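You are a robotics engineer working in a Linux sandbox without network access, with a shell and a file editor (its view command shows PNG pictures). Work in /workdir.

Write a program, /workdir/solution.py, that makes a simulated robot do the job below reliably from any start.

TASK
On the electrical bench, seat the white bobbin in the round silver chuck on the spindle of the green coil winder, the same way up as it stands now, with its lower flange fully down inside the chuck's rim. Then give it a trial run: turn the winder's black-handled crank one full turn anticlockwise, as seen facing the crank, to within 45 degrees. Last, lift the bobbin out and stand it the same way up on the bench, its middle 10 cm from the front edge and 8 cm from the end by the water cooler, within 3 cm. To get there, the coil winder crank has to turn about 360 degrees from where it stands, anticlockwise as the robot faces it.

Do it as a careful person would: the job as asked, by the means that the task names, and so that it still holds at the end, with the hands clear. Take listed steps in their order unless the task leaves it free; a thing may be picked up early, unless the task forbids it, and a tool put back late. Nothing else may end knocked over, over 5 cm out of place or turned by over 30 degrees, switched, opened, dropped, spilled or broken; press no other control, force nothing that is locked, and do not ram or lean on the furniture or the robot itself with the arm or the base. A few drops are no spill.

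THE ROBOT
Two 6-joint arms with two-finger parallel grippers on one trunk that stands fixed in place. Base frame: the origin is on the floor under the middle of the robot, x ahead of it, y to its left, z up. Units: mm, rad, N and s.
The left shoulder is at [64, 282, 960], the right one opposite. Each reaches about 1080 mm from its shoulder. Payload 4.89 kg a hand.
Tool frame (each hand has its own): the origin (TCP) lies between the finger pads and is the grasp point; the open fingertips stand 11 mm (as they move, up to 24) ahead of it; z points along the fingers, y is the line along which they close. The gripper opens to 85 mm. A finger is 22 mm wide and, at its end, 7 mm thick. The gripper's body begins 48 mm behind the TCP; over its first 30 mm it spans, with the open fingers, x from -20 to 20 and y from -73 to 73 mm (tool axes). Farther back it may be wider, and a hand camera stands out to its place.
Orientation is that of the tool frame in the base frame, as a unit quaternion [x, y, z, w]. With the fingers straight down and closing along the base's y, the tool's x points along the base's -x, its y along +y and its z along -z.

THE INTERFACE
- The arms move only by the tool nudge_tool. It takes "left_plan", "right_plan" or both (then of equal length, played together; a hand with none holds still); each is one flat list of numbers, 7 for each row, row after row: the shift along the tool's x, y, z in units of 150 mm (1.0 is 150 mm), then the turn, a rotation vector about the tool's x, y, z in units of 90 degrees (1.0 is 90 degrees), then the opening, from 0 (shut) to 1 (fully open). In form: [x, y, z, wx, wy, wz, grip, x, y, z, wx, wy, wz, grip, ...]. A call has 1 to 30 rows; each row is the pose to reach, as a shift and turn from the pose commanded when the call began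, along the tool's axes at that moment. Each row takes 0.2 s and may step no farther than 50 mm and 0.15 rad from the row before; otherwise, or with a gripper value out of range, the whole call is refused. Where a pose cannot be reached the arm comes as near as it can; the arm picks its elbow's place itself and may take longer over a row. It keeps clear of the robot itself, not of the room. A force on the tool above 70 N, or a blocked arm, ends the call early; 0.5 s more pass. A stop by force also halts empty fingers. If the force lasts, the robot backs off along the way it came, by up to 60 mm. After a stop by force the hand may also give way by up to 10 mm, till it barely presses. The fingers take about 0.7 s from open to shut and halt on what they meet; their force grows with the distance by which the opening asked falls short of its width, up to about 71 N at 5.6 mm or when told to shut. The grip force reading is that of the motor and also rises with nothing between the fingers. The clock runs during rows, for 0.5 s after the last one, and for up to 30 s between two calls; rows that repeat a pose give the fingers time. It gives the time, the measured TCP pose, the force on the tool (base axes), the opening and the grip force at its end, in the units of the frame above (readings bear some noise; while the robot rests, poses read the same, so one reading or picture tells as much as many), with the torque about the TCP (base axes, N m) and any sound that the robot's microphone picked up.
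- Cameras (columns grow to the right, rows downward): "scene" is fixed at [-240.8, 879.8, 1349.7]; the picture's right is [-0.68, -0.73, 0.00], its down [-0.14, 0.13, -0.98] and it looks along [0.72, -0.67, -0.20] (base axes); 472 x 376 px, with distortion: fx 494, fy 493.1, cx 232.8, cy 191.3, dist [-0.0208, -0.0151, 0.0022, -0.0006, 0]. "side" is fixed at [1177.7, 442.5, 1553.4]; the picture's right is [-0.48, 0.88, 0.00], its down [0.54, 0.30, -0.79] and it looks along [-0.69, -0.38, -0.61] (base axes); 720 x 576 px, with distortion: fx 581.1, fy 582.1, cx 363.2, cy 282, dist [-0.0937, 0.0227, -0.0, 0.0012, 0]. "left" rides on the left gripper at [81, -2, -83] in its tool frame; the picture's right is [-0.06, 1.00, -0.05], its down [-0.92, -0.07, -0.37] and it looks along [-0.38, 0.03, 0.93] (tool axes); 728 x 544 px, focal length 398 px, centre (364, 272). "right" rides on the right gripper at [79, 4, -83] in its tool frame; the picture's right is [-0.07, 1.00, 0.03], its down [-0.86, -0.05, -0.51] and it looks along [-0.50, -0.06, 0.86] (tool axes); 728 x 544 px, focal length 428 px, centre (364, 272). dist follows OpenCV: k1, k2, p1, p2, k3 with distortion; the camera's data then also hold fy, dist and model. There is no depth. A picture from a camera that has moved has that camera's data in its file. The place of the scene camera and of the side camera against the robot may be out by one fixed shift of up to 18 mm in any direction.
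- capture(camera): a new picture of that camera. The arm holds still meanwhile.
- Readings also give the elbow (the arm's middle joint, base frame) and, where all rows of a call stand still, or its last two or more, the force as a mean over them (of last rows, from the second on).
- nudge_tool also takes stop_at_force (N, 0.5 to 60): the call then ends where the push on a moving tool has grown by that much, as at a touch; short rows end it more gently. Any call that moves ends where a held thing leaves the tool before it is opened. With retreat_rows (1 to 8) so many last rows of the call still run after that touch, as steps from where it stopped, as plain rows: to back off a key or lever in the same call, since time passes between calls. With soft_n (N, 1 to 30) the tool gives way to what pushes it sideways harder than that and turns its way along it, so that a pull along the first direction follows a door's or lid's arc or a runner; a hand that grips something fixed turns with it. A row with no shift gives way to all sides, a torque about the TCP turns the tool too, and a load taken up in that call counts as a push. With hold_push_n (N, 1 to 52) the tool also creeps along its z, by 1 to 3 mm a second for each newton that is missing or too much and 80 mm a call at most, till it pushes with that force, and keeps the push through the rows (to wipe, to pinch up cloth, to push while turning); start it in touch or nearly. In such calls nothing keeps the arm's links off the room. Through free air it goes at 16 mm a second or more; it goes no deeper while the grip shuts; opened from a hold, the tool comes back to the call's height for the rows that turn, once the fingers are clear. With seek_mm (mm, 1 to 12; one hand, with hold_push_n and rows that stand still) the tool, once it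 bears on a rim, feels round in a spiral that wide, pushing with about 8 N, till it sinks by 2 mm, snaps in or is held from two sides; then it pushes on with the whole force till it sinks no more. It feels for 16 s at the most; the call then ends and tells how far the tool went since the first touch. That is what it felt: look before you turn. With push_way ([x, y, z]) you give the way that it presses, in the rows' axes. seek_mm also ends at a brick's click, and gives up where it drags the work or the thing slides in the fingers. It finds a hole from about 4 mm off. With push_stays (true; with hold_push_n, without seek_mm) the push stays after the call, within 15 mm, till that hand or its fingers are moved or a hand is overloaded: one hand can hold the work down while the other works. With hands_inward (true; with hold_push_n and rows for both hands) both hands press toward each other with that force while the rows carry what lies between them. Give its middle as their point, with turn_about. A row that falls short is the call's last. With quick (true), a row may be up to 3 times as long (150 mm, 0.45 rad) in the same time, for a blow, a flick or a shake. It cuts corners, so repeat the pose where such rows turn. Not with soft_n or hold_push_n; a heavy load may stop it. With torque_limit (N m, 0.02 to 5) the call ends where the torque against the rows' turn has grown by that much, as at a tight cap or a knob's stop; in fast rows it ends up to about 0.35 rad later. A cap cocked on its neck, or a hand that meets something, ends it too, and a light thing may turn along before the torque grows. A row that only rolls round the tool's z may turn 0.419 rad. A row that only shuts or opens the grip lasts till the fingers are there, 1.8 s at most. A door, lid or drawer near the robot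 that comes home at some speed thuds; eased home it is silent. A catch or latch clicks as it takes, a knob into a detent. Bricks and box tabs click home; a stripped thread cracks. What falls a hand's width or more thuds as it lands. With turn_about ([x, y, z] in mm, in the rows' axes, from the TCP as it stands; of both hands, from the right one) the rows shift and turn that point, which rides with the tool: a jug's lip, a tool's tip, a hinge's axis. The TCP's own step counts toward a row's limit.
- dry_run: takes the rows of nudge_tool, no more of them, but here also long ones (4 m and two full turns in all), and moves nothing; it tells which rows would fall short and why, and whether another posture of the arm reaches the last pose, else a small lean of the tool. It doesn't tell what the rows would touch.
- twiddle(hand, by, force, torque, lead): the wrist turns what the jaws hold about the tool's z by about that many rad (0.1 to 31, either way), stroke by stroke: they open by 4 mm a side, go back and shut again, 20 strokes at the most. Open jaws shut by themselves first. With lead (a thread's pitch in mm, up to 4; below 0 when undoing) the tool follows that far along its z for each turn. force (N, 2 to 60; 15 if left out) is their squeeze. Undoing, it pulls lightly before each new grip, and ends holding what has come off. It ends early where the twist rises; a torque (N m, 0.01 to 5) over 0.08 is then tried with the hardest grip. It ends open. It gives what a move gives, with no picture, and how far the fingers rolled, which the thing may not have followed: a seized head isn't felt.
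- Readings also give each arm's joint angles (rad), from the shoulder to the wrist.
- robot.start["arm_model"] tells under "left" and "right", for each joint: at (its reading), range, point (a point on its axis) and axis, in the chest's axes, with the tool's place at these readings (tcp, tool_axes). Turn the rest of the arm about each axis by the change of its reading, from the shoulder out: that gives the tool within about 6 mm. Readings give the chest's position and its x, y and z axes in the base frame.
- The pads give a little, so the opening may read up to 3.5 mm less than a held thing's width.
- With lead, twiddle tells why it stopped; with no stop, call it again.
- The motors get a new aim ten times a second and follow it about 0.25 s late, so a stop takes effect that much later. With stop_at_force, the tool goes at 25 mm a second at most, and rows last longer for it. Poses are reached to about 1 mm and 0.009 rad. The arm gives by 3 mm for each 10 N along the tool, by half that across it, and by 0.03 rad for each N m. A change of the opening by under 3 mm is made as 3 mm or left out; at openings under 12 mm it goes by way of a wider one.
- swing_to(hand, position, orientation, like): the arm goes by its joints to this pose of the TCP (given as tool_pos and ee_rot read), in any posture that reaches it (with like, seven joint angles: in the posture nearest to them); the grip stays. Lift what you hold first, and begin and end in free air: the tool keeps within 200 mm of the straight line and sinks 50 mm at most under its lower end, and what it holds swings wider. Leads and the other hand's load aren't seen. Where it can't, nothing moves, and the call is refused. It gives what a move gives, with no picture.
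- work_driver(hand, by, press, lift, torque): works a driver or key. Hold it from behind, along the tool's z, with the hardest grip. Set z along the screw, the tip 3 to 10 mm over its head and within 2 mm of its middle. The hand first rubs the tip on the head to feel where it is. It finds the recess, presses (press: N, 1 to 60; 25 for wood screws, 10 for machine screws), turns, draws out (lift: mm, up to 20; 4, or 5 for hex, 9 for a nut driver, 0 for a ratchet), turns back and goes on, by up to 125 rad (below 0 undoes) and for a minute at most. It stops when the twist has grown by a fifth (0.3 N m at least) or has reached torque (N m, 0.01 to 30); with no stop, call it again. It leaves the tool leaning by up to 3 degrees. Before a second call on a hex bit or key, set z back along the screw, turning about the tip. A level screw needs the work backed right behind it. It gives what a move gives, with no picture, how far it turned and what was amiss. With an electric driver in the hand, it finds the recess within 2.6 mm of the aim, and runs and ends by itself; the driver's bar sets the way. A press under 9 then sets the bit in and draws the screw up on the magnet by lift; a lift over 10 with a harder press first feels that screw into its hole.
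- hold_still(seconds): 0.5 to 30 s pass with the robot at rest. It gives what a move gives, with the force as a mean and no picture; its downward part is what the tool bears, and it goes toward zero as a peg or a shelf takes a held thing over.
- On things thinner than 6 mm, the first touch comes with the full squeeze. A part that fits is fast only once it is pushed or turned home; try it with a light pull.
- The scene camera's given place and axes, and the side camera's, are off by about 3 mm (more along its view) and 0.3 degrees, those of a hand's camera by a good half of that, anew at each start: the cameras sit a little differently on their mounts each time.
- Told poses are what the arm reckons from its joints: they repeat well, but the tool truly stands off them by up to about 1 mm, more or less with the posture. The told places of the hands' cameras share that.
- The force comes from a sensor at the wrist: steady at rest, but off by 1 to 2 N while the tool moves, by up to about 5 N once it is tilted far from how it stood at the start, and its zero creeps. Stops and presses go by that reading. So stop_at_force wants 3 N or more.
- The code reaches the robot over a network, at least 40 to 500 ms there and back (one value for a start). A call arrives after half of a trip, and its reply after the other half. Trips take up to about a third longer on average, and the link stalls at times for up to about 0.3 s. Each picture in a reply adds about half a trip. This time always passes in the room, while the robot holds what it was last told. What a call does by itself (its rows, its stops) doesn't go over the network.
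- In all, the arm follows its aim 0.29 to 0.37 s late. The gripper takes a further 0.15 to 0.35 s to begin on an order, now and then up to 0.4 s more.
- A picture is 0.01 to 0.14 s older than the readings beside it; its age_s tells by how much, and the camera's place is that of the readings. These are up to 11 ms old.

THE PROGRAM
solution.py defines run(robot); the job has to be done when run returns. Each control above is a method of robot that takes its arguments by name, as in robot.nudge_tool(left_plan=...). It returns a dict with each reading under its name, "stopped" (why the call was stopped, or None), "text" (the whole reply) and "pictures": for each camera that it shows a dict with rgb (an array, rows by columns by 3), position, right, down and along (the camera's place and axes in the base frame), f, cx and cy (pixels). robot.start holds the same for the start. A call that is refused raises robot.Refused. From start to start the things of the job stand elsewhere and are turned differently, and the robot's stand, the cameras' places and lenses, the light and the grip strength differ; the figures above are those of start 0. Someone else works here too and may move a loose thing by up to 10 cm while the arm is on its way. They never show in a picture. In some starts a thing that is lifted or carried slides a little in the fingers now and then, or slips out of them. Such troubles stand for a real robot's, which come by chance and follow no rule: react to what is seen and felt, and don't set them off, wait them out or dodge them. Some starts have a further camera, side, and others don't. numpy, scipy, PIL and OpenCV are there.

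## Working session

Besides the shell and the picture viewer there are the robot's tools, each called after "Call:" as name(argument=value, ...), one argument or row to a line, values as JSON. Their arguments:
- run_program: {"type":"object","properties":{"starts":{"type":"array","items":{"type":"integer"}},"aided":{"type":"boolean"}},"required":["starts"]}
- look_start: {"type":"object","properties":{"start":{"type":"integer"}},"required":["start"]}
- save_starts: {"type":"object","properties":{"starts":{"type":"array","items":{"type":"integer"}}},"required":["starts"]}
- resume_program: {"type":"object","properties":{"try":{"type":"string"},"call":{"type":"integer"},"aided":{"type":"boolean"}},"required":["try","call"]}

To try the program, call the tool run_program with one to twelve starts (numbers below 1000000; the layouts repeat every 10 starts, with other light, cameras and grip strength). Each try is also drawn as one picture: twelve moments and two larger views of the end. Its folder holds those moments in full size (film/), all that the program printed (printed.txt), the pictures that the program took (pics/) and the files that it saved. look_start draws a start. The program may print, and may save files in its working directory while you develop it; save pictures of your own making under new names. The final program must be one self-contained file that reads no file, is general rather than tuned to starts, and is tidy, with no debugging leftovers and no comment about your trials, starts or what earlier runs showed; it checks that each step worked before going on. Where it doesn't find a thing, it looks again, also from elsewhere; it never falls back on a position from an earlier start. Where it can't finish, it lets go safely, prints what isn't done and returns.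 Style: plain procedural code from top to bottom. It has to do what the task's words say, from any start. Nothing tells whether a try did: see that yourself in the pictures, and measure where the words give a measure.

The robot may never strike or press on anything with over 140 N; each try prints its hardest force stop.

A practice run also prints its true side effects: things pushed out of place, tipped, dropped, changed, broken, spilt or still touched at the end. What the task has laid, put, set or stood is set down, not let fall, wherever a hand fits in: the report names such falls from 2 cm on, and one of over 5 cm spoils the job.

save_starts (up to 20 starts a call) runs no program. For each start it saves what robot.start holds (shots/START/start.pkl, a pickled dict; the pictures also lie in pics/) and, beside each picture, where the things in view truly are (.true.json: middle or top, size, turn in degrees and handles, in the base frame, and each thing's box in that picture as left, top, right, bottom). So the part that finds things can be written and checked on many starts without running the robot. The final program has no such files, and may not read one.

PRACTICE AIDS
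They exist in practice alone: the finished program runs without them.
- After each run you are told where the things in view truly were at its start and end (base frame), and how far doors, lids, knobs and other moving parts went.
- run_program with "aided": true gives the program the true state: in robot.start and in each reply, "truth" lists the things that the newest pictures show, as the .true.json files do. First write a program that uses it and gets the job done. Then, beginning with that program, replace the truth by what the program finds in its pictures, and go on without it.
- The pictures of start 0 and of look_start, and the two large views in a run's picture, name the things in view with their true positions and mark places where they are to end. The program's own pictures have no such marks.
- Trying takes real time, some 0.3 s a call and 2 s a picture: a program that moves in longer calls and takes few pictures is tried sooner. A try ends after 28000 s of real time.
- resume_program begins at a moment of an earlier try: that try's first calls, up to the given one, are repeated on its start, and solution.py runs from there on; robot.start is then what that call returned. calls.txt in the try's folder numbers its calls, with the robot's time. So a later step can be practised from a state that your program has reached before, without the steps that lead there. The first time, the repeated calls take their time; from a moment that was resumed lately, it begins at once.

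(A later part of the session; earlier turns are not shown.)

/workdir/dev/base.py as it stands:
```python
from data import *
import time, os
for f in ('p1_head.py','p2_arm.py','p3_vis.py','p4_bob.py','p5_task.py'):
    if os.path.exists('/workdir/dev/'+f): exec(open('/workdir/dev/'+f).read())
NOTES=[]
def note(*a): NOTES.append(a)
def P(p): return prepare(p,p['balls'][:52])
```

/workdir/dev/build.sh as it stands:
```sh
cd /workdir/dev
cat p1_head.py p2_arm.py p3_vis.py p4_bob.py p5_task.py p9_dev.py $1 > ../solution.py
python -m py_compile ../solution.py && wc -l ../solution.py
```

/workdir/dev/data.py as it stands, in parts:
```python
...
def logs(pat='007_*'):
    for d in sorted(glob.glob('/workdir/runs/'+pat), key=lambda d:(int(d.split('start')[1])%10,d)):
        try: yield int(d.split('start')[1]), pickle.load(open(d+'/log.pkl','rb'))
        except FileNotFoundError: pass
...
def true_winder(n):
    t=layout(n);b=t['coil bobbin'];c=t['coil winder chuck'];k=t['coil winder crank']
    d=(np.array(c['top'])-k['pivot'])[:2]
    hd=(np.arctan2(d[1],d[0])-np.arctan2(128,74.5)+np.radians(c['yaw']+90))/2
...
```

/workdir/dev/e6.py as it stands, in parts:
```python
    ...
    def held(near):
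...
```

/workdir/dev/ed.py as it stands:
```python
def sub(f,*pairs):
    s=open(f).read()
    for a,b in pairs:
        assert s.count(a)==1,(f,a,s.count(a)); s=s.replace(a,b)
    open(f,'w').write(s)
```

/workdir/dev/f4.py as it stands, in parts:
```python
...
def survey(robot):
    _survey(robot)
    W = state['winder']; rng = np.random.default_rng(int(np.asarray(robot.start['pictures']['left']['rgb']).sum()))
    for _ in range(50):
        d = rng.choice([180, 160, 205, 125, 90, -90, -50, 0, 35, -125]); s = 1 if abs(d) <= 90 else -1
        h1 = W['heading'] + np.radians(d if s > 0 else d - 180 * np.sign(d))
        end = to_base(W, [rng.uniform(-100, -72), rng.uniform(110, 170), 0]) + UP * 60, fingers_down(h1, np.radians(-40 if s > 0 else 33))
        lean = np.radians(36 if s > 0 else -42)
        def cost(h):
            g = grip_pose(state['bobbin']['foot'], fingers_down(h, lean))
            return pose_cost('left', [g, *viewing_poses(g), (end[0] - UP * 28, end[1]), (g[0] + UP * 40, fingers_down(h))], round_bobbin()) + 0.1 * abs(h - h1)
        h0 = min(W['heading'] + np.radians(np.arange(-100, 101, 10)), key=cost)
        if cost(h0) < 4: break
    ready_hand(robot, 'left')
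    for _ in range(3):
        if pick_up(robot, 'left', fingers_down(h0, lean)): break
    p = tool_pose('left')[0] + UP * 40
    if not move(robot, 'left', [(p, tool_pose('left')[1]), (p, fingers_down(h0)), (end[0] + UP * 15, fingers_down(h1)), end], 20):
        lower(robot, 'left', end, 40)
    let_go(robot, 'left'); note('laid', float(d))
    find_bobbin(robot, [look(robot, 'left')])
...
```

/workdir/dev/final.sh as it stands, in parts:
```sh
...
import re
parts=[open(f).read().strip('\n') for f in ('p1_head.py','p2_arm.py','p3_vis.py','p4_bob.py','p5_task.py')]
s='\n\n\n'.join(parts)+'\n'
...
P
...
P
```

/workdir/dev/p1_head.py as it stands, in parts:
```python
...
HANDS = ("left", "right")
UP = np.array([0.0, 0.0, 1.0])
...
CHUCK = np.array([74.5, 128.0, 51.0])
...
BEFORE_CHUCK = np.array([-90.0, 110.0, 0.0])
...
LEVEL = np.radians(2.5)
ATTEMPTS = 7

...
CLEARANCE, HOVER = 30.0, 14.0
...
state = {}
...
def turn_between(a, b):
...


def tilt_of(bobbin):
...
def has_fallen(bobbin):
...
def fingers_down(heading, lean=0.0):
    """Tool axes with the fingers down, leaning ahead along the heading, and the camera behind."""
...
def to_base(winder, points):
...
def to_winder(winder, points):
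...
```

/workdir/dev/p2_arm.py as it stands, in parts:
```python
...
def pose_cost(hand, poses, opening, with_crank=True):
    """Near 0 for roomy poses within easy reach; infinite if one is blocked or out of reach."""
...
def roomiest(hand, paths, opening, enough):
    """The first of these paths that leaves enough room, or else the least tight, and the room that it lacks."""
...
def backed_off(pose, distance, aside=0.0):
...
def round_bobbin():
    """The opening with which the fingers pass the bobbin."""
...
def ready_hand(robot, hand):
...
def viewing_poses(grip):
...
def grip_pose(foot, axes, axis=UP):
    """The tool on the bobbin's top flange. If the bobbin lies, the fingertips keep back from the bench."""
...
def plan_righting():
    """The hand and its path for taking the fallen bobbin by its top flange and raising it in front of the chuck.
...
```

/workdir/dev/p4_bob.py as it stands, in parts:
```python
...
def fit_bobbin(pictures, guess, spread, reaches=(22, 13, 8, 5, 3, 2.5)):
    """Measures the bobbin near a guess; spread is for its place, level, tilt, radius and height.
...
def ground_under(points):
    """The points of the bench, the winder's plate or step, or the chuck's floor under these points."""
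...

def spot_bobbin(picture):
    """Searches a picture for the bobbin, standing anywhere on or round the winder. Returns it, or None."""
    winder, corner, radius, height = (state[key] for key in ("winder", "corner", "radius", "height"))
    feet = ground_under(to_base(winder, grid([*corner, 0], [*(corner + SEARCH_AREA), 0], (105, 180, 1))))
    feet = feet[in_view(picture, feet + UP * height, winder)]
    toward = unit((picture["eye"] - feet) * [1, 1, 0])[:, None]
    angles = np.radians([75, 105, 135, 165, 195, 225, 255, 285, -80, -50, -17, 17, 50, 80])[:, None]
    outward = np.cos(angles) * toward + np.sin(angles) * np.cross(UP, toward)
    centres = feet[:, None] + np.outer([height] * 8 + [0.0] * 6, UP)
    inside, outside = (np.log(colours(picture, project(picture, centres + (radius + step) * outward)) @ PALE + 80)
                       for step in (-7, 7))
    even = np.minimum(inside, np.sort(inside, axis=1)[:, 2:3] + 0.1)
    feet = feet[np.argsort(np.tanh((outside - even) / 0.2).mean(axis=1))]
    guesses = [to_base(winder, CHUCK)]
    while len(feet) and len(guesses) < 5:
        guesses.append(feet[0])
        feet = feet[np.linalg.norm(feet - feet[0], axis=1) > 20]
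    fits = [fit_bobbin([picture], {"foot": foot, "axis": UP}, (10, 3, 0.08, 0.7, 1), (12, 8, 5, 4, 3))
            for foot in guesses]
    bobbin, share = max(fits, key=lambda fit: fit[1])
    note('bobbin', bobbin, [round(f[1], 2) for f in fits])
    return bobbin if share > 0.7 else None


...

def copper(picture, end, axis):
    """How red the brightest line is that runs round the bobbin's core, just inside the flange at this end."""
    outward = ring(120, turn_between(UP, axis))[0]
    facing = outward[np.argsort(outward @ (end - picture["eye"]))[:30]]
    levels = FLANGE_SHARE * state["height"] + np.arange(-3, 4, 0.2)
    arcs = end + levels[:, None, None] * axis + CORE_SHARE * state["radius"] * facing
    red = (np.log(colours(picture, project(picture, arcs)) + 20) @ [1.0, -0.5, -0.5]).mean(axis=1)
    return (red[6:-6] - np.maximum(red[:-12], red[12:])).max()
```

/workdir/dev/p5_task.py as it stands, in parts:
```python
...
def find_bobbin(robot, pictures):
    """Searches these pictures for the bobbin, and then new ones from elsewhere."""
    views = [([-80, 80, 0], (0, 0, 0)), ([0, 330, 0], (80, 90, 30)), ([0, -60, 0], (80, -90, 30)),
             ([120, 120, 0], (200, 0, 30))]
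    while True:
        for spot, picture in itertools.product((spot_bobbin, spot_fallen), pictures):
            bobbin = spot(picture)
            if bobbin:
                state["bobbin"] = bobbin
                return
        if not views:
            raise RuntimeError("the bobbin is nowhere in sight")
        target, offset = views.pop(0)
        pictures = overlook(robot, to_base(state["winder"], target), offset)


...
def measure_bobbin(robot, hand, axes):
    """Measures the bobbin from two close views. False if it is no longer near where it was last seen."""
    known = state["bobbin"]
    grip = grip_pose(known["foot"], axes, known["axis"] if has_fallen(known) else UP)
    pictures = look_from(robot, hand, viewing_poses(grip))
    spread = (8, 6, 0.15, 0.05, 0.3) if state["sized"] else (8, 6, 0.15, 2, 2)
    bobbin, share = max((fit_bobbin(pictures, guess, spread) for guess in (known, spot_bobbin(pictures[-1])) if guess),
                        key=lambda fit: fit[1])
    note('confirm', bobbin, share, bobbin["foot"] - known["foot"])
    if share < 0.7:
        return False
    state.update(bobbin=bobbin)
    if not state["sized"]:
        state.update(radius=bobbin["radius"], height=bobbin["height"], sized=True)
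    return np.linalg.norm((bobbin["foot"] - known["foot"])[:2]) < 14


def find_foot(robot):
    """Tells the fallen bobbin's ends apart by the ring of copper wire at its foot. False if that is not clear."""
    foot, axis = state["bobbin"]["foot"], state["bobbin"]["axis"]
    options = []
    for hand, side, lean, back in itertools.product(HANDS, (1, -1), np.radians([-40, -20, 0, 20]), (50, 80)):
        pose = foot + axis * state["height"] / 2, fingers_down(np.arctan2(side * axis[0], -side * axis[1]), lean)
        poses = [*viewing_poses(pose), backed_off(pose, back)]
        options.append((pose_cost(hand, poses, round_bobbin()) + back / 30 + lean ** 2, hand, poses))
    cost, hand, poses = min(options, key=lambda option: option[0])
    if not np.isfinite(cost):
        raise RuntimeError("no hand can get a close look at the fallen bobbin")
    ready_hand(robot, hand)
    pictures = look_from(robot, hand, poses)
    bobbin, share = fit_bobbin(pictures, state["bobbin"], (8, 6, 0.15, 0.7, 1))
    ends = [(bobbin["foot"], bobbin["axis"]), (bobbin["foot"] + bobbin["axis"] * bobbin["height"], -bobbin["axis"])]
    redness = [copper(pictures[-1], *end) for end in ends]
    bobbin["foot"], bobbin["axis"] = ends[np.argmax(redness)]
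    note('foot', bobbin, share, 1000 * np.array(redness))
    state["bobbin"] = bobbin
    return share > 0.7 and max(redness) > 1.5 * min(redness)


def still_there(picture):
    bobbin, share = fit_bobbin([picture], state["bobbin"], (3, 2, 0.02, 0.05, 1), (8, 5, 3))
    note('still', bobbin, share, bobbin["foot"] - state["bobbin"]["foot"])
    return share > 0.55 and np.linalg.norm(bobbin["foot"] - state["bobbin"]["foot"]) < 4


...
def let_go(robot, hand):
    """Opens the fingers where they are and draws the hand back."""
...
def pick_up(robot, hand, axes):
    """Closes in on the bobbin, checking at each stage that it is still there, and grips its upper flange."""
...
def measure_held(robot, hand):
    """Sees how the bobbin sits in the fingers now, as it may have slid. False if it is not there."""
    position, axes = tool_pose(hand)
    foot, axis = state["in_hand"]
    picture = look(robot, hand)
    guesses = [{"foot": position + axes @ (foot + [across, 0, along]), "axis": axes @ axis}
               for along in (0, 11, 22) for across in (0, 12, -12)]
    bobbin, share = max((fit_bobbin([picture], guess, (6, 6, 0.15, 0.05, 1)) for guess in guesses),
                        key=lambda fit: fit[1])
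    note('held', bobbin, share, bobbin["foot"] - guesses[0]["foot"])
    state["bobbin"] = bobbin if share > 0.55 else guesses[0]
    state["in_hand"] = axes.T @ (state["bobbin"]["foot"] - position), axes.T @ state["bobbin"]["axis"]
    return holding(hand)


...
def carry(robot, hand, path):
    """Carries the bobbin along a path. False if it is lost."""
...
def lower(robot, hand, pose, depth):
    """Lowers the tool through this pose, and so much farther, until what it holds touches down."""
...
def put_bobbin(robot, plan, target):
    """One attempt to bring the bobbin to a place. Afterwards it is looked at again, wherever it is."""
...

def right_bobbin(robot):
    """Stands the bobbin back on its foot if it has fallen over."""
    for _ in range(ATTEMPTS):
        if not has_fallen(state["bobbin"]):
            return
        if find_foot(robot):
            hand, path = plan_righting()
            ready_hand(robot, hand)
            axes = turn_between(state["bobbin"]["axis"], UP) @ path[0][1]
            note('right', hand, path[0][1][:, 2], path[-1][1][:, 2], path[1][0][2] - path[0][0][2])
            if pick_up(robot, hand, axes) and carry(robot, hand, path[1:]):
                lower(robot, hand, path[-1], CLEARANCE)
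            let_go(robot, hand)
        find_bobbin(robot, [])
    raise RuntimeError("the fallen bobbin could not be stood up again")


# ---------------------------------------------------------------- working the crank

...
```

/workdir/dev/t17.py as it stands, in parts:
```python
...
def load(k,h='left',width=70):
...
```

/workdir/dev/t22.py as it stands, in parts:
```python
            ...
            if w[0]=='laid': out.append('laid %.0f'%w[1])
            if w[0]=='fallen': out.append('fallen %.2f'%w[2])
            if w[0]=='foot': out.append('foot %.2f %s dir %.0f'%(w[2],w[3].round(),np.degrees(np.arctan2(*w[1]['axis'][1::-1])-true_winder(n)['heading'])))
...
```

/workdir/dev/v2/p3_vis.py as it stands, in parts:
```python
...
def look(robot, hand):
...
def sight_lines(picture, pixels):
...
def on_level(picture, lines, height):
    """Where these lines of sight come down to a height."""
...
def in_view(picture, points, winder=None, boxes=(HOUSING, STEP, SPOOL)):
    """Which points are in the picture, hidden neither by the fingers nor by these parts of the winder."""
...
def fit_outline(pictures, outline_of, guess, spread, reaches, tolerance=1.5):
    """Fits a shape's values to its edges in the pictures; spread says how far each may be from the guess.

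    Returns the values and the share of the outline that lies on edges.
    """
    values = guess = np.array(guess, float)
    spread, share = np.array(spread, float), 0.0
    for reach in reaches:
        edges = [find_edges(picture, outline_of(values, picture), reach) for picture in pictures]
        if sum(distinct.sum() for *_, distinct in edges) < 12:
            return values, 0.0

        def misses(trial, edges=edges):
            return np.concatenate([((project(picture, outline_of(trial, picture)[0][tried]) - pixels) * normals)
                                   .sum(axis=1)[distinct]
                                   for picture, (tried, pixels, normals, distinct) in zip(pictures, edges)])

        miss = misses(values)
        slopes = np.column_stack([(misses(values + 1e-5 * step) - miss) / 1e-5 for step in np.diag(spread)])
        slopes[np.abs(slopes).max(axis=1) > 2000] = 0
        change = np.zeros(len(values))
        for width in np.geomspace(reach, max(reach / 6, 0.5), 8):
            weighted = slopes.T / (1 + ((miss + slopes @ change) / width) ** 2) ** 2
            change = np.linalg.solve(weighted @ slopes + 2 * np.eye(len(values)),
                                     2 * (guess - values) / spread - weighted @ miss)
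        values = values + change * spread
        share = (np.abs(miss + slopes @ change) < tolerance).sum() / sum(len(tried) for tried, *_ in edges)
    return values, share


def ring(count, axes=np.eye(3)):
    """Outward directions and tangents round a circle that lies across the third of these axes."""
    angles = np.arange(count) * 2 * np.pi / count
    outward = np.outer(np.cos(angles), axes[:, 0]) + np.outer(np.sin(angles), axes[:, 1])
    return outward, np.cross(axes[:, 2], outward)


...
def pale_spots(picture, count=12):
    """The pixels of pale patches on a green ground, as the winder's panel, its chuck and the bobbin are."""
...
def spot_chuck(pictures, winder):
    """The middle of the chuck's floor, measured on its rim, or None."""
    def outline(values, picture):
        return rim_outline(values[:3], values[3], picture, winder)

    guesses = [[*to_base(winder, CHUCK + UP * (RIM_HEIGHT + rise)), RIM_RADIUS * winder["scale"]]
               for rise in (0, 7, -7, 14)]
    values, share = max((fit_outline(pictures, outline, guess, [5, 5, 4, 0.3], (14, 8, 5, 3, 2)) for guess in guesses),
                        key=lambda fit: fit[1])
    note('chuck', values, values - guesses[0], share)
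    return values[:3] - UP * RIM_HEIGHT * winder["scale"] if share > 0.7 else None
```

```bash
cd /workdir/dev && python - <<'E'
from ed import sub
s=open('p4_bob.py').read(); open('p4_bob.py','w').write(s[:s.index('\n\ndef copper')])
s=open('p5_task.py').read(); open('p5_task.py','w').write(s[:s.index('def find_foot')]+s[s.index('def still_there'):])
sub('p3_vis.py',('''def ring(''','''def best_fit(fits):
    return max(fits, key=lambda fit: fit[1])


def ring('''),
('''    values, share = max((fit_outline(pictures, outline, guess, [5, 5, 4, 0.3], (14, 8, 5, 3, 2)) for guess in guesses),
                        key=lambda fit: fit[1])
''','''    values, share = best_fit(fit_outline(pictures, outline, guess, [5, 5, 4, 0.3], (14, 8, 5, 3, 2))
                             for guess in guesses)
'''))
s=open('p4_bob.py').read()
s=s[:s.index('    fits = [fit_bobbin([picture], {"foot": foot')]+'''    return best_fit(fit_bobbin([picture], {"foot": foot, "axis": UP}, (10, 3, 0.08, 0.7, 1), (12, 8, 5, 4, 3))
                    for foot in guesses)


def spot_fallen(picture):
    """The best fit in a picture of the bobbin lying on its side.

    Its ends look alike. It topples outward off the edges round the chuck, so the nearer end is taken for its foot.
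    """
    winder, radius, height = (state[key] for key in ("winder", "radius", "height"))
    chuck = to_base(winder, CHUCK)
    patches = on_level(picture, sight_lines(picture, pale_spots(picture)), winder["origin"][2] + radius)
    guesses = [{"foot": place + UP * radius - axis * height / 2, "axis": axis}
               for place in (chuck, *ground_under(patches)) for axis in ring(16)[0][:8]]
    bobbin, share = best_fit(fit_bobbin([picture], guess, (10, 3, 0.15, 0.7, 1)) for guess in guesses)
    top = bobbin["foot"] + bobbin["axis"] * bobbin["height"]
    if np.hypot(*(top - chuck)[:2]) < np.hypot(*(bobbin["foot"] - chuck)[:2]):
        bobbin.update(foot=top, axis=-bobbin["axis"])
    note('fallen', bobbin, share)
    return bobbin, share if share > 0.8 and abs(bobbin["axis"][2]) < 0.4 else 0.0
'''
s=s.replace('def spot_bobbin','def spot_standing').replace('Searches a picture for the bobbin, standing anywhere on or round the winder. Returns it, or None.','The best fit in a picture of the bobbin standing anywhere on or round the winder.')
open('p4_bob.py','w').write(s)
s=open('p5_task.py').read()
a=s.index('def right_bobbin'); b=s.index('# ---------------------------------------------------------------- working the crank')
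s=s[:a]+'''def right_bobbin(robot):
    """One attempt to stand the fallen bobbin back on its foot."""
    print("The bobbin has fallen over. Its ends look alike, so its way up is judged from where it lies.")
    hand, path = plan_righting()
    ready_hand(robot, hand)
    note('right', hand, path[0][1][:, 2], path[-1][1][:, 2], path[1][0][2] - path[0][0][2])
    if pick_up(robot, hand, turn_between(state["bobbin"]["axis"], UP) @ path[0][1]) and carry(robot, hand, path[1:]):
        lower(robot, hand, path[-1], CLEARANCE)
    let_go(robot, hand)
    find_bobbin(robot, [look(robot, hand)])


'''+s[b:]
open('p5_task.py','w').write(s)
sub('p5_task.py',('''        for spot, picture in itertools.product((spot_bobbin, spot_fallen), pictures):
            bobbin = spot(picture)
            if bobbin:
                state["bobbin"] = bobbin
                return
''','''        bobbin, share = best_fit(map(spot_standing, pictures))
        note('bobbin', bobbin, share)
        if share < 0.95:
            bobbin, share = best_fit([(bobbin, share), *map(spot_fallen, pictures)])
        if share > 0.7:
            state["bobbin"] = bobbin
            return
'''),
('''    bobbin, share = max((fit_bobbin(pictures, guess, spread) for guess in (known, spot_bobbin(pictures[-1])) if guess),
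                        key=lambda fit: fit[1])
''','''    bobbin, share = best_fit(fit_bobbin(pictures, guess, spread) for guess in (known, spot_standing(pictures[-1])[0]))
'''),
('''    bobbin, share = max((fit_bobbin([picture], guess, (6, 6, 0.15, 0.05, 1)) for guess in guesses),
                        key=lambda fit: fit[1])
''','''    bobbin, share = best_fit(fit_bobbin([picture], guess, (6, 6, 0.15, 0.05, 1)) for guess in guesses)
'''),
('''        right_bobbin(robot)
        if chuck is None''','''        if has_fallen(state["bobbin"]):
            right_bobbin(robot)
            continue
        if chuck is None'''),
('''        right_bobbin(robot)
        if put_bobbin(robot, start_carry''','''        if has_fallen(state["bobbin"]):
            right_bobbin(robot)
        elif put_bobbin(robot, start_carry'''))
sub('p1_head.py',('ATTEMPTS = 7','ATTEMPTS = 9'))
E
cat > t24.py <<'E'
from base import *
import sys, multiprocessing as mp
def job(d):
    L=pickle.load(open(d+'/log.pkl','rb')); out=[]
    st=[p for p in L if p['tag']=='pick_up'][0]['st']
    ps=[p for p in L if 'rgb' in p and p['tag'] in ('overlook','put_bobbin','survey')][:6]
    for p in ps:
        state.update(st); t=p['truth'].get('coil bobbin')
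        if not t: continue
        b,s=spot_standing(P(p)); f,_=spot_fallen(P(p)); sf=NOTES[-1][2]
        e=lambda b:np.linalg.norm(b['foot']+b['axis']*b['height']/2-t['centre'])
        out.append([int(d.split('start')[1]),t['tilt'],s,e(b),sf,_,e(f)])
    return out
ds=sum((glob.glob('../runs/'+p) for p in sys.argv[1:]),[])
with mp.Pool(2) as pool: R=np.array(sum(pool.map(job,ds),[]))
U=R[R[:,1]<40];F=R[R[:,1]>40]
print('upright',len(U),'standing share',np.percentile(U[:,2],[0,5,50]),'wrong place',((U[:,2]>.7)&(U[:,3]>20)).sum(),'fallen share',np.sort(U[:,4])[-6:],'wins',(U[:,5]>U[:,2]).sum())
print('lying',len(F),'standing',np.sort(F[:,2])[-4:],'fallen',np.sort(F[:,4])[:8],'err',np.sort(F[F[:,5]>0,6])[-3:],'loses',((F[:,5]<F[:,2])&(F[:,2]>.7)).sum())
E
time OMP_NUM_THREADS=1 python t24.py '025_*' '029_*' '033_*'
```

```text
upright 140 standing share [0.89 0.97 1.  ] wrong place 4 fallen share [0.96 1.   1.   1.   1.   1.  ] wins 1
lying 28 standing [0.62 0.62 0.63 0.87] fallen [0.6  0.62 0.64 0.65 0.69 0.76 0.79 0.81] err [  5.73   7.12 709.64] loses 0
real	3m44.434s
user	6m26.890s
sys	0m2.536s
```

```bash
cd /workdir/dev && cat > t25.py <<'E'
from base import *
import sys
for pat in sys.argv[1:]:
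  for n,L in logs(pat):
    st=[p for p in L if p['tag']=='pick_up'][0]['st']
    for i,p in [(i,p) for i,p in enumerate(L) if 'rgb' in p and p['tag'] in ('overlook','put_bobbin','survey')][:6]:
        state.update(st); t=p['truth'].get('coil bobbin')
        if not t or t['tilt']>40: continue
        b,s=spot_standing(P(p)); c=b['foot']+b['axis']*b['height']/2
        if np.linalg.norm(c-t['centre'])>20 or s<.95:
            f,sf=spot_fallen(P(p)); print(n,i,p['hand'],round(s,2),to_winder(state['winder'],c).round(),to_winder(state['winder'],t['centre']).round(),'fallen',round(sf,2),f['axis'])
E
python t25.py '025_*' '029_*' '033_*'
```

```text
171 91 left 0.97 [125. 141.  29.] [ 74. 127.  74.] fallen 0.95 [ 0.67 -0.75 -0.01]
173 49 right 1.0 [137. 151.  29.] [ 76. 129.  77.] fallen 1.0 [0.94 0.34 0.01]
2200 49 right 0.94 [ 79. 130.  73.] [ 73. 129.  73.] fallen 0.0 [ 0.92  0.38 -0.03]
2200 92 right 0.89 [ 80. 130.  73.] [ 73. 129.  73.] fallen 0.0 [0.92 0.4  0.01]
2422 49 right 0.94 [ 75. 125.  73.] [ 72. 129.  75.] fallen 0.0 [-0.89 -0.44 -0.1 ]
2533 49 right 1.0 [132. 154.  28.] [ 74. 129.  72.] fallen 1.0 [ 0.7   0.7  -0.14]
2533 98 right 1.0 [132. 153.  28.] [ 74. 129.  72.] fallen 0.93 [ 0.72  0.69 -0.03]
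```

```bash
cd /workdir/dev && python - <<'E'
from ed import sub
sub('p3_vis.py',('''        share = (np.abs(miss + slopes @ change) < tolerance).sum() / sum(len(tried) for tried, *_ in edges)
''','''        share = (np.abs(miss + slopes @ change) < tolerance).sum() / max(sum(len(tried) for tried, *_ in edges), 32)
'''),('Returns the values and the share of the outline that lies on edges.','Returns the values and the share of the outline that lies on edges. A mere scrap of outline scores low.'))
sub('f4.py',("[180, 160, 205, 125, 90, -90, -50, 0, 35, -125]","[180, 150, 205, 125, 100, -105, -130]"))
sub('t22.py',("out.append('fallen %.2f'%w[2])","out.append('fallen %.2f dir %.0f'%(w[2],np.degrees(np.arctan2(*w[1]['axis'][1::-1])-true_winder(n)['heading'])))"))
E
python t25.py '025_*' '029_*' '033_*'; sh build.sh f4.py
```

```text
171 91 left 0.97 [125. 141.  29.] [ 74. 127.  74.] fallen 0.0 [-0.88  0.47  0.03]
173 49 right 1.0 [137. 151.  29.] [ 76. 129.  77.] fallen 0.0 [-0.92 -0.38 -0.06]
178 2 left 0.75 [-147.  269.   21.] [-152.  268.   23.] fallen 0.0 [ 0.02  0.97 -0.25]
2200 49 right 0.94 [ 79. 130.  73.] [ 73. 129.  73.] fallen 0.0 [-0.87 -0.49 -0.06]
2200 92 right 0.89 [ 80. 130.  73.] [ 73. 129.  73.] fallen 0.0 [ 0.92  0.36 -0.13]
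2422 49 right 0.94 [ 75. 125.  73.] [ 72. 129.  75.] fallen 0.0 [-0.89 -0.44 -0.1 ]
2533 49 right 1.0 [132. 154.  28.] [ 74. 129.  72.] fallen 0.0 [ 0.7   0.7  -0.14]
2533 98 right 1.0 [132. 153.  28.] [ 74. 129.  72.] fallen 0.88 [ 0.7   0.68 -0.22]
2088 2 left 0.66 [-150.  268.   22.] [-152.  269.   23.] fallen 0.0 [ 1.   -0.01 -0.08]
1241 ../solution.py
```

Call:
run_program(
  starts=[154,31040,42151,64373,86595],
  aided=true,
)

```text
start 154: the program ran to its end; ended at 108 s after 61 calls; force stops 0; side effects: none; picture: runs/034_start154/film.png
truly, at the start (base frame, mm): coil bobbin middle [682.0, 184.0, 829.0], turned 106.0 degrees; coil winder chuck top [828.0, 101.0, 855.0], turned -89.0 degrees; coil winder crank middle [738.0, -16.0, 918.0], turned to -0.0 degrees (shut 0.0, open 360.0); cartridge fuse middle [709.0, 308.0, 844.0], turned -125.0 degrees; cartridge fuse middle [709.0, 390.0, 844.0], turned -89.0 degrees; cartridge fuse middle [708.0, 443.0, 844.0], turned -89.0 degrees; cartridge fuse middle [708.0, 495.0, 844.0], turned -89.0 degrees; fuse tester test button middle [851.0, 450.0, 852.0], slid to -0.0 (shut 0.0, open 4.0); coil winder spindle middle [828.0, 101.0, 853.0], turned to -0.0 degrees (shut 0.0, open 360.0); coil winder zero button middle [810.0, -15.0, 945.0], slid to -0.0 (shut 0.0, open 4.0); electrical bench pliers drawer middle [702.0, 388.0, 682.0], slid to 59.9 (shut 0.0, open 313.0); coil winder supply spool middle [905.0, 130.0, 853.0], turned to 0.0 degrees (shut 0.0, open 360.0)
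truly, at the end (base frame, mm): coil bobbin middle [828.0, 100.0, 875.0], turned 97.0 degrees; coil winder chuck top [828.0, 101.0, 855.0], turned -89.0 degrees; coil winder crank middle [738.0, -16.0, 918.0], turned to -0.0 degrees (shut 0.0, open 360.0)
truly, parts that move: coil winder crank turns from 0 (shut) to 360 (open) degrees: -0 at the start, -0 to -0 on the way, -0 at the end; fuse tester test button slides from 0 (shut) to 4 (open) mm: -0 at the start, -0 to -0 on the way, -0 at the end; coil winder spindle turns from 0 (shut) to 360 (open) degrees: -0 at the start, -0 to -0 on the way, -0 at the end; coil winder zero button slides from 0 (shut) to 4 (open) mm: -0 at the start, -0 to -0 on the way, -0 at the end; electrical bench pliers drawer slides from 0 (shut) to 313 (open) mm: 59.9 at the start, 59.9 to 59.9 on the way, 59.9 at the end; coil winder supply spool turns from 0 (shut) to 360 (open) degrees: 0 at the start, 0 to 0 on the way, 0 at the end; electrical bench bobbins drawer slides from 0 (shut) to 313 (open) mm: 0 at the start, 0 to 0 on the way, 0 at the end
The bobbin has fallen over. Its ends look alike, so its way up is judged from where it lies.

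start 31040: the program ran to its end; ended at 122 s after 67 calls; force stops 0; side effects: none; picture: runs/034_start31040/film.png
truly, at the start (base frame, mm): coil bobbin middle [783.0, 302.0, 929.0], turned -149.0 degrees; coil winder chuck top [814.0, 151.0, 958.0], turned -86.0 degrees; coil winder crank middle [720.0, 16.0, 1028.0], turned to -0.0 degrees (shut 0.0, open 360.0); cartridge fuse middle [683.0, 373.0, 944.0], turned -60.0 degrees; cartridge fuse middle [663.0, 467.0, 944.0], turned -86.0 degrees; cartridge fuse middle [659.0, 522.0, 944.0], turned -86.0 degrees; cartridge fuse middle [655.0, 577.0, 944.0], turned -86.0 degrees; coil winder zero button middle [801.0, 22.0, 1058.0], slid to -0.0 (shut 0.0, open 4.0); coil winder spindle middle [814.0, 151.0, 956.0], turned to -0.0 degrees (shut 0.0, open 360.0)
truly, at the end (base frame, mm): coil bobbin middle [813.0, 152.0, 981.0], turned 143.0 degrees; coil winder chuck top [814.0, 151.0, 958.0], turned -86.0 degrees; coil winder crank middle [720.0, 16.0, 1028.0], turned to 0.0 degrees (shut 0.0, open 360.0)
truly, parts that move: coil winder crank turns from 0 (shut) to 360 (open) degrees: -0 at the start, -0 to -0 on the way, 0 at the end; coil winder zero button slides from 0 (shut) to 4 (open) mm: -0 at the start, -0 to -0 on the way, -0 at the end; coil winder spindle turns from 0 (shut) to 360 (open) degrees: -0 at the start, -0 to -0 on the way, 0 at the end; coil winder supply spool turns from 0 (shut) to 360 (open) degrees: 0 at the start, 0 to 0 on the way, 0 at the end; fuse tester test button slides from 0 (shut) to 4 (open) mm: -0 at the start, -0 to -0 on the way, -0 at the end; electrical bench pliers drawer slides from 0 (shut) to 348 (open) mm: 0 at the start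, 0 to 0 on the way, 0 at the end; electrical bench bobbins drawer slides from 0 (shut) to 348 (open) mm: 0 at the start, 0 to 0 on the way, 0 at the end
The bobbin has fallen over. Its ends look alike, so its way up is judged from where it lies.

start 42151: the program ran to its end; ended at 112 s after 62 calls; force stops 0; side effects: none; picture: runs/034_start42151/film.png
truly, at the start (base frame, mm): coil bobbin middle [723.0, 106.0, 830.0], turned 111.0 degrees; coil winder chuck top [762.0, -44.0, 855.0], turned -142.0 degrees; coil winder crank middle [616.0, -42.0, 917.0], turned to -0.0 degrees (shut 0.0, open 360.0); coil winder zero button middle [661.0, -99.0, 943.0], slid to -0.0 (shut 0.0, open 4.0)
truly, at the end (base frame, mm): coil bobbin middle [762.0, -44.0, 875.0], turned -12.0 degrees; coil winder chuck top [762.0, -44.0, 855.0], turned -142.0 degrees; coil winder crank middle [616.0, -42.0, 917.0], turned to -0.0 degrees (shut 0.0, open 360.0)
truly, parts that move: coil winder crank turns from 0 (shut) to 360 (open) degrees: -0 at the start, -0 to -0 on the way, -0 at the end; coil winder zero button slides from 0 (shut) to 4 (open) mm: -0 at the start, -0 to -0 on the way, -0 at the end; coil winder spindle turns from 0 (shut) to 360 (open) degrees: -0 at the start, -0 to -0 on the way, -0 at the end; coil winder supply spool turns from 0 (shut) to 360 (open) degrees: 0 at the start, 0 to 0 on the way, 0 at the end; electrical bench pliers drawer slides from 0 (shut) to 309 (open) mm: 48.2 at the start, 48.2 to 48.2 on the way, 48.2 at the end; fuse tester test button slides from 0 (shut) to 4 (open) mm: -0 at the start, -0 to -0 on the way, -0 at the end
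The bobbin has fallen over. Its ends look alike, so its way up is judged from where it lies.

start 64373: the program ran to its end; ended at 140 s after 66 calls; force stops 0; side effects: none; picture: runs/034_start64373/film.png
truly, at the start (base frame, mm): coil bobbin middle [746.0, 114.0, 806.0], turned 136.0 degrees; coil winder chuck top [950.0, 101.0, 832.0], turned -84.0 degrees; coil winder crank middle [873.0, -19.0, 893.0], turned to -0.0 degrees (shut 0.0, open 360.0); cartridge fuse middle [815.0, 323.0, 821.0], turned -84.0 degrees
truly, at the end (base frame, mm): coil bobbin middle [950.0, 102.0, 851.0], turned 174.0 degrees; coil winder chuck top [950.0, 101.0, 832.0], turned -84.0 degrees; coil winder crank middle [873.0, -19.0, 893.0], turned to -0.0 degrees (shut 0.0, open 360.0)
truly, parts that move: coil winder crank turns from 0 (shut) to 360 (open) degrees: -0 at the start, -0 to -0 on the way, -0 at the end; coil winder spindle turns from 0 (shut) to 360 (open) degrees: -0 at the start, -0 to -0 on the way, -0 at the end; coil winder zero button slides from 0 (shut) to 4 (open) mm: -0 at the start, -0 to -0 on the way, -0 at the end; coil winder supply spool turns from 0 (shut) to 360 (open) degrees: 0 at the start, 0 to 0 on the way, 0 at the end; electrical bench pliers drawer slides from 0 (shut) to 303 (open) mm: 48.1 at the start, 48.1 to 48.1 on the way, 48.1 at the end; fuse tester test button slides from 0 (shut) to 4 (open) mm: -0 at the start, -0 to -0 on the way, -0 at the end; electrical bench bobbins drawer slides from 0 (shut) to 303 (open) mm: 0 at the start, 0 to 0 on the way, 0 at the end
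The bobbin has fallen over. Its ends look alike, so its way up is judged from where it lies.

start 86595: the program ran to its end; ended at 146 s after 67 calls; force stops 0; side effects: none; picture: runs/034_start86595/film.png
truly, at the start (base frame, mm): coil bobbin middle [663.0, 110.0, 914.0], turned 94.0 degrees; coil winder chuck top [818.0, -51.0, 943.0], turned -95.0 degrees; coil winder crank middle [707.0, -168.0, 1011.0], turned to -0.0 degrees (shut 0.0, open 360.0); coil winder zero button middle [786.0, -174.0, 1040.0], slid to -0.0 (shut 0.0, open 4.0); cartridge fuse middle [714.0, 222.0, 929.0], turned -95.0 degrees; cartridge fuse middle [719.0, 277.0, 929.0], turned -95.0 degrees; cartridge fuse middle [723.0, 332.0, 929.0], turned -95.0 degrees
truly, at the end (base frame, mm): coil bobbin middle [817.0, -49.0, 964.0], turned -41.0 degrees; coil winder chuck top [818.0, -51.0, 943.0], turned -95.0 degrees; coil winder crank middle [707.0, -168.0, 1011.0], turned to -0.0 degrees (shut 0.0, open 360.0)
truly, parts that move: coil winder crank turns from 0 (shut) to 360 (open) degrees: -0 at the start, -0 to -0 on the way, -0 at the end; coil winder zero button slides from 0 (shut) to 4 (open) mm: -0 at the start, -0 to -0 on the way, -0 at the end; coil winder spindle turns from 0 (shut) to 360 (open) degrees: -0 at the start, -0 to -0 on the way, -0 at the end; coil winder supply spool turns from 0 (shut) to 360 (open) degrees: 0 at the start, 0 to 0 on the way, 0 at the end; fuse tester test button slides from 0 (shut) to 4 (open) mm: -0 at the start, -0 to -0 on the way, -0 at the end; electrical bench pliers drawer slides from 0 (shut) to 341 (open) mm: 0 at the start, 0 to 0 on the way, 0 at the end; electrical bench bobbins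 drawer slides from 0 (shut) to 341 (open) mm: 0 at the start, 0 to 0 on the way, 0 at the end
The bobbin has fallen over. Its ends look alike, so its way up is judged from where it lies.
```

```bash
cd /workdir/dev && python t22.py '034_*'
```

```text
31040 [2 tilt 0] stop2 laid 100 [25 tilt 90] fallen 0.49 dir -181 fallen 1.00 dir 99 fallen 0.99 dir -84 right l 45/36 confirm 0.97 still 0.96 still 0.88 stop1 [53 tilt 0] [76 tilt 1] stop1 [85 tilt 0] seated
42151 [2 tilt 0] stop1 laid 100 [25 tilt 90] fallen 1.00 dir 99 right l 45/45 confirm 1.00 still 1.00 still 0.89 stop4 [45 tilt 0] stop1 seated
64373 [2 tilt 0] stop1 laid 205 [25 tilt 90] fallen 0.47 dir -53 fallen 1.00 dir -156 fallen 1.00 dir -156 right l 54/36 confirm 0.96 still 0.97 still 0.94 stop2 [53 tilt 0] [76 tilt 2] [79 tilt 0] stop2 seated
154 [2 tilt 0] stop3 laid 150 [25 tilt 89] fallen 1.00 dir 148 right l 45/45 confirm 0.99 still 0.97 still 0.75 stop5 [45 tilt 0] stop1 seated
86595 [2 tilt 0] stop3 laid 125 [25 tilt 91] fallen 0.65 dir -162 fallen 1.00 dir 124 fallen 0.70 dir 127 right r 54/36 confirm 0.99 still 0.96 still 0.89 stop1 [53 tilt 0] stop1 seated
```

```bash
cd /workdir/dev && python - <<'E'
from ed import sub
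sub('p3_vis.py',('for tried, *_ in edges), 32)','for tried, *_ in edges), 26)'))
sub('p4_bob.py',('''    feet = feet[in_view(picture, feet + UP * height, winder)]
''','''    roomy = ground_under(feet[:, None] + 0.7 * radius * ring(8)[0])[..., 2].max(axis=1) < feet[:, 2] + 15
    feet = feet[roomy & in_view(picture, feet + UP * height, winder)]
'''))
E
python t25.py '025_*' '029_*' | cut -c1-80
cat > t26.py <<'E'
from base import *
import sys, multiprocessing as mp
def job(d):
    L=pickle.load(open(d+'/log.pkl','rb')); out=[]
    ps=[p for p in L if p['tag']=='measure_chuck'][:3]+[p for p in L if p['tag'] in('put_bobbin','right_bobbin','survey')]
    for p in ps:
        state.update(p['st']); t=p['truth'].get('coil bobbin',{'centre':[0,0,0]})
        b,s=spot_standing(P(p)); f,sf=spot_fallen(P(p)); raw=NOTES[-1][2]
        e=lambda b:np.linalg.norm(b['foot']+b['axis']*b['height']/2-t['centre'])
        out.append([int(d.split('start')[1]),s,e(b),sf,raw,e(f)])
    return out
ds=sum((glob.glob('../runs/'+p) for p in sys.argv[1:]),[])
with mp.Pool(2) as pool: R=np.array(sum(pool.map(job,ds),[]))
print(len(R),'false standing',np.sort(R[R[:,2]>25,1])[-5:],'false fallen',np.sort(R[R[:,5]>25,4])[-5:],'accepted',R[(R[:,3]>0)&(R[:,5]>12)])
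E
OMP_NUM_THREADS=1 python t26.py '025_*' '029_*' '030*' '033*' '034_*'
```

```text
178 2 left 0.92 [-147.  269.   21.] [-152.  268.   23.] fallen 0.0 [ 0.02  0.97 
2200 49 right 0.94 [ 79. 130.  73.] [ 73. 129.  73.] fallen 0.0 [-0.87 -0.49 -0.
2200 92 right 0.89 [ 80. 130.  73.] [ 73. 129.  73.] fallen 0.0 [ 0.92  0.36 -0.
2422 49 right 0.94 [ 75. 125.  73.] [ 72. 129.  75.] fallen 0.0 [-0.89 -0.44 -0.
2088 2 left 0.81 [-150.  268.   22.] [-152.  269.   23.] fallen 0.0 [-0.94 -0.35
119 false standing [0.7  0.71 0.71 0.71 0.71] false fallen [0.7  0.73 0.75 0.76 0.85] accepted [[42151.       1.       2.43     0.85     0.85   263.66]]
```

```bash
cd /workdir/dev && python - <<'E'
from ed import sub
sub('p4_bob.py',('share if share > 0.8 and','share if share > 0.9 and'))
sub('p5_task.py',('''        if share > 0.7:
            state["bobbin"] = bobbin''','''        if share > 0.78:
            state["bobbin"] = bobbin'''))
E
sh final.sh; sed -n '/^def plan_righting/,/^def crank_pose/p' ../solution.py; sh build.sh
```

```text
1174 ../solution.py
unused ['run']
def plan_righting():
    """The hand and its path for taking the fallen bobbin by its top flange and raising it in front of the chuck.

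    The hand swings over from the top's side to the foot's. What it lacks of a right angle, the bobbin's
    own weight makes up once its foot is on the bench.
    """
    winder, foot, axis, options = state["winder"], state["bobbin"]["foot"], state["bobbin"]["axis"], []
    last = to_base(winder, BEFORE_CHUCK) + UP * (np.hypot(state["radius"], state["height"]) + HOVER)
    leans, headings = np.radians(np.arange(-9, 64, 9)), winder["heading"] + np.radians(np.arange(-120, 121, 20))
    for hand, side in itertools.product(HANDS, (1, -1)):
        along, fall = np.arctan2(side * axis[1], side * axis[0]), tilt_of(state["bobbin"])
        grips = [(lean, grip_pose(foot, fingers_down(along, side * (fall - lean)), axis)) for lean in leans]
        ends = [(lean, (last, fingers_down(heading, side * lean))) for lean in leans[4:] for heading in headings]
        grips = [(pose_cost(hand, [grip, backed_off(grip, 30), *viewing_poses(grip)], round_bobbin()), lean, grip)
                 for lean, grip in grips]
        ends = [(pose_cost(hand, [(last - UP * CLEARANCE, end[1]), backed_off(end, 70)], round_bobbin()), lean, end)
                for lean, end in ends]
        for (cost, lean, grip), (end_cost, end_lean, end) in itertools.product(grips, ends):
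            tilt = fall - lean - end_lean
            if np.isfinite(cost + end_cost) and abs(tilt) < np.radians(39):
                twist = Rotation.from_matrix(grip[1].T @ end[1]).magnitude()
                options.append((cost + end_cost + 6 * tilt ** 2 + 0.5 * twist, hand, grip, end))
    for _, hand, grip, end in sorted(options, key=lambda option: option[0])[:60]:
        arches = [[np.append(place[:2], max(grip[0][2] + rise, last[2])) for place in (grip[0], last)]
                  for rise in (CLEARANCE, 70, 130)]
        path, lack = roomiest(hand, [[grip, (up, grip[1]), (between, grip[1]), (over, end[1]), end]
                                     for up, over in arches for between in (over, up)], 2 * state["radius"], 12)
        if lack < 11:
            return hand, path
    raise RuntimeError("no hand can stand the fallen bobbin up again")


def crank_pose(angle, roll, lean, back=0.0):
1216 ../solution.py
```

Call:
run_program(
  starts=[669746,692079],
  aided=true,
)

```text
start 669746: the program ran to its end; ended at 236 s after 120 calls; force stops 0; side effects: none; picture: runs/035_start669746/film.png
truly, at the start (base frame, mm): coil bobbin middle [652.0, 62.0, 846.0], turned 10.0 degrees; coil winder chuck top [839.0, 33.0, 872.0], turned -89.0 degrees; coil winder crank middle [750.0, -85.0, 935.0], turned to -0.0 degrees (shut 0.0, open 360.0); cartridge fuse middle [722.0, 230.0, 859.0], turned -115.0 degrees; cartridge fuse middle [716.0, 321.0, 859.0], turned -89.0 degrees; cartridge fuse middle [715.0, 372.0, 859.0], turned -89.0 degrees; coil winder zero button middle [823.0, -83.0, 961.0], slid to -0.0 (shut 0.0, open 4.0); cartridge fuse middle [714.0, 424.0, 859.0], turned -89.0 degrees; coil winder spindle middle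 [839.0, 33.0, 870.0], turned to -0.0 degrees (shut 0.0, open 360.0)
truly, at the end (base frame, mm): coil bobbin middle [701.0, -178.0, 846.0], turned 36.0 degrees; coil winder chuck top [839.0, 33.0, 872.0], turned -89.0 degrees; coil winder crank middle [750.0, -85.0, 935.0], turned to 359.2 degrees (shut 0.0, open 360.0)
truly, parts that move: coil winder crank turns from 0 (shut) to 360 (open) degrees: -0 at the start, -0 to 359.2 on the way, 359.2 at the end; coil winder zero button slides from 0 (shut) to 4 (open) mm: -0 at the start, -0 to -0 on the way, -0 at the end; coil winder spindle turns from 0 (shut) to 360 (open) degrees: -0 at the start, -0 to 1436.9 on the way, 1436.8 at the end; coil winder supply spool turns from 0 (shut) to 360 (open) degrees: 0 at the start, 0 to 540.2 on the way, 540.2 at the end; fuse tester test button slides from 0 (shut) to 4 (open) mm: -0 at the start, -0 to -0 on the way, -0 at the end; electrical bench pliers drawer slides from 0 (shut) to 313 (open) mm: 0 at the start, 0 to 0 on the way, 0 at the end; electrical bench bobbins drawer slides from 0 (shut) to 313 (open) mm: 0 at the start, 0 to 0 on the way, 0 at the end

start 692079: the program ran to its end; ended at 201 s after 104 calls; force stops 0; side effects: none; picture: runs/035_start692079/film.png
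truly, at the start (base frame, mm): coil bobbin middle [605.0, -104.0, 906.0], turned -122.0 degrees; coil winder chuck top [840.0, -71.0, 934.0], turned -96.0 degrees; coil winder crank middle [729.0, -183.0, 1001.0], turned to -0.0 degrees (shut 0.0, open 360.0); coil winder zero button middle [806.0, -191.0, 1030.0], slid to -0.0 (shut 0.0, open 4.0)
truly, at the end (base frame, mm): coil bobbin middle [656.0, -280.0, 906.0], turned -82.0 degrees; coil winder chuck top [840.0, -71.0, 934.0], turned -96.0 degrees; coil winder crank middle [729.0, -184.0, 1001.0], turned to 359.4 degrees (shut 0.0, open 360.0)
truly, parts that move: coil winder crank turns from 0 (shut) to 360 (open) degrees: -0 at the start, -0 to 359.4 on the way, 359.4 at the end; coil winder zero button slides from 0 (shut) to 4 (open) mm: -0 at the start, -0 to -0 on the way, -0 at the end; coil winder spindle turns from 0 (shut) to 360 (open) degrees: -0 at the start, -0 to 1437.5 on the way, 1437.5 at the end; coil winder supply spool turns from 0 (shut) to 360 (open) degrees: 0 at the start, 0 to 678.6 on the way, 678.6 at the end; fuse tester test button slides from 0 (shut) to 4 (open) mm: -0 at the start, -0 to -0 on the way, -0 at the end; electrical bench pliers drawer slides from 0 (shut) to 336 (open) mm: 0 at the start, 0 to 0 on the way, 0 at the end
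```

```bash
cd /workdir/dev && python t22.py '035_*'; python summ.py '035_*'
```

```text
669746 [2 tilt 0] [30 tilt 1] [33 tilt 0] stop1 seated LOST stop1
692079 [2 tilt 0] [30 tilt 1] stop1 [39 tilt 0] seated [109 tilt 1] [112 tilt 0] stop2
669746 wind 0.99/0.90 cr 1.00 cor 1.00 ch 0.94 conf 0.93 still 0.83 held 0.94 moved 2 slid 28 tilt 1 lost 0 down [1.6, -2.1] seat [(0.3, 2.2, 0.4)] F 38 cpu 8
692079 wind 0.98/0.90 cr 1.00 cor 1.00 ch 0.87 conf 0.95 still 0.74 held 0.85 moved 4 slid 3 tilt 1 lost 0 down [1.9, 2.8] seat [(0.3, 2.1, 0.3)] F 35 cpu 7
```

```bash
cd /workdir/dev && python - <<'E'
s=open('p2_arm.py').read()
a=s.index('def plan_righting'); b=s.index('def crank_pose')
s=s[:a]+'''def righting_options(hand, side):
    """Each way (cost, hand, grip, end pose) to raise the fallen bobbin by its top flange in front of the chuck.

    The hand swings over from the top's side to the foot's; side tells which way round it is held. What the
    swing lacks of a right angle, the bobbin's own weight makes up once its foot is on the bench.
    """
    winder, bobbin = state["winder"], state["bobbin"]
    along, fall = np.arctan2(side * bobbin["axis"][1], side * bobbin["axis"][0]), tilt_of(bobbin)
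    raised = to_base(winder, BEFORE_CHUCK) + UP * (np.hypot(state["radius"], state["height"]) + HOVER)
    grips, ends, options = [], [], []
    for lean in np.radians(np.arange(-9, 64, 9)):
        grip = grip_pose(bobbin["foot"], fingers_down(along, side * (fall - lean)), bobbin["axis"])
        grips.append((pose_cost(hand, [grip, backed_off(grip, 30), *viewing_poses(grip)], round_bobbin()), lean, grip))
    for lean, heading in np.radians(list(itertools.product(range(27, 64, 9), range(-120, 121, 20)))):
        end = raised, fingers_down(winder["heading"] + heading, side * lean)
        lowest = raised - UP * CLEARANCE, end[1]
        ends.append((pose_cost(hand, [lowest, backed_off(end, 70)], round_bobbin()), lean, end))
    for (cost, lean, grip), (end_cost, end_lean, end) in itertools.product(grips, ends):
        tilt = fall - lean - end_lean
        if np.isfinite(cost + end_cost) and abs(tilt) < np.radians(39):
            twist = Rotation.from_matrix(grip[1].T @ end[1]).magnitude()
            options.append((cost + end_cost + 6 * tilt ** 2 + 0.5 * twist, hand, grip, end))
    return options


def plan_righting():
    """The hand and its path, from the grip on, for raising the fallen bobbin."""
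    options = [option for hand in HANDS for side in (1, -1) for option in righting_options(hand, side)]
    for _, hand, grip, end in sorted(options, key=lambda option: option[0])[:60]:
        paths = []
        for rise in (CLEARANCE, 70, 130):
            lifted, over = (np.append(place[:2], max(grip[0][2] + rise, end[0][2])) for place, _ in (grip, end))
            paths += [[grip, (lifted, grip[1]), (turning, grip[1]), (over, end[1]), end] for turning in (over, lifted)]
        path, lack = roomiest(hand, paths, 2 * state["radius"], 12)
        if lack < 11:
            return hand, path
    raise RuntimeError("no hand can stand the fallen bobbin up again")


'''+s[b:]
open('p2_arm.py','w').write(s)
E
cat > f5.py <<'E'

_run2 = run
def run(robot):
    class Shim:
        def __getattr__(self, k): return getattr(robot, k)
    r = Shim(); s = dict(robot.start); s.update(robot.hold_still(seconds=0.5))
    s['pictures'] = {h: robot.capture(camera=h)['pictures'][h] for h in HANDS}
    r.start = s
    _run2(r)
E
sh final.sh; sh build.sh f5.py
```

```text
1181 ../solution.py
unused ['run']
1232 ../solution.py
```

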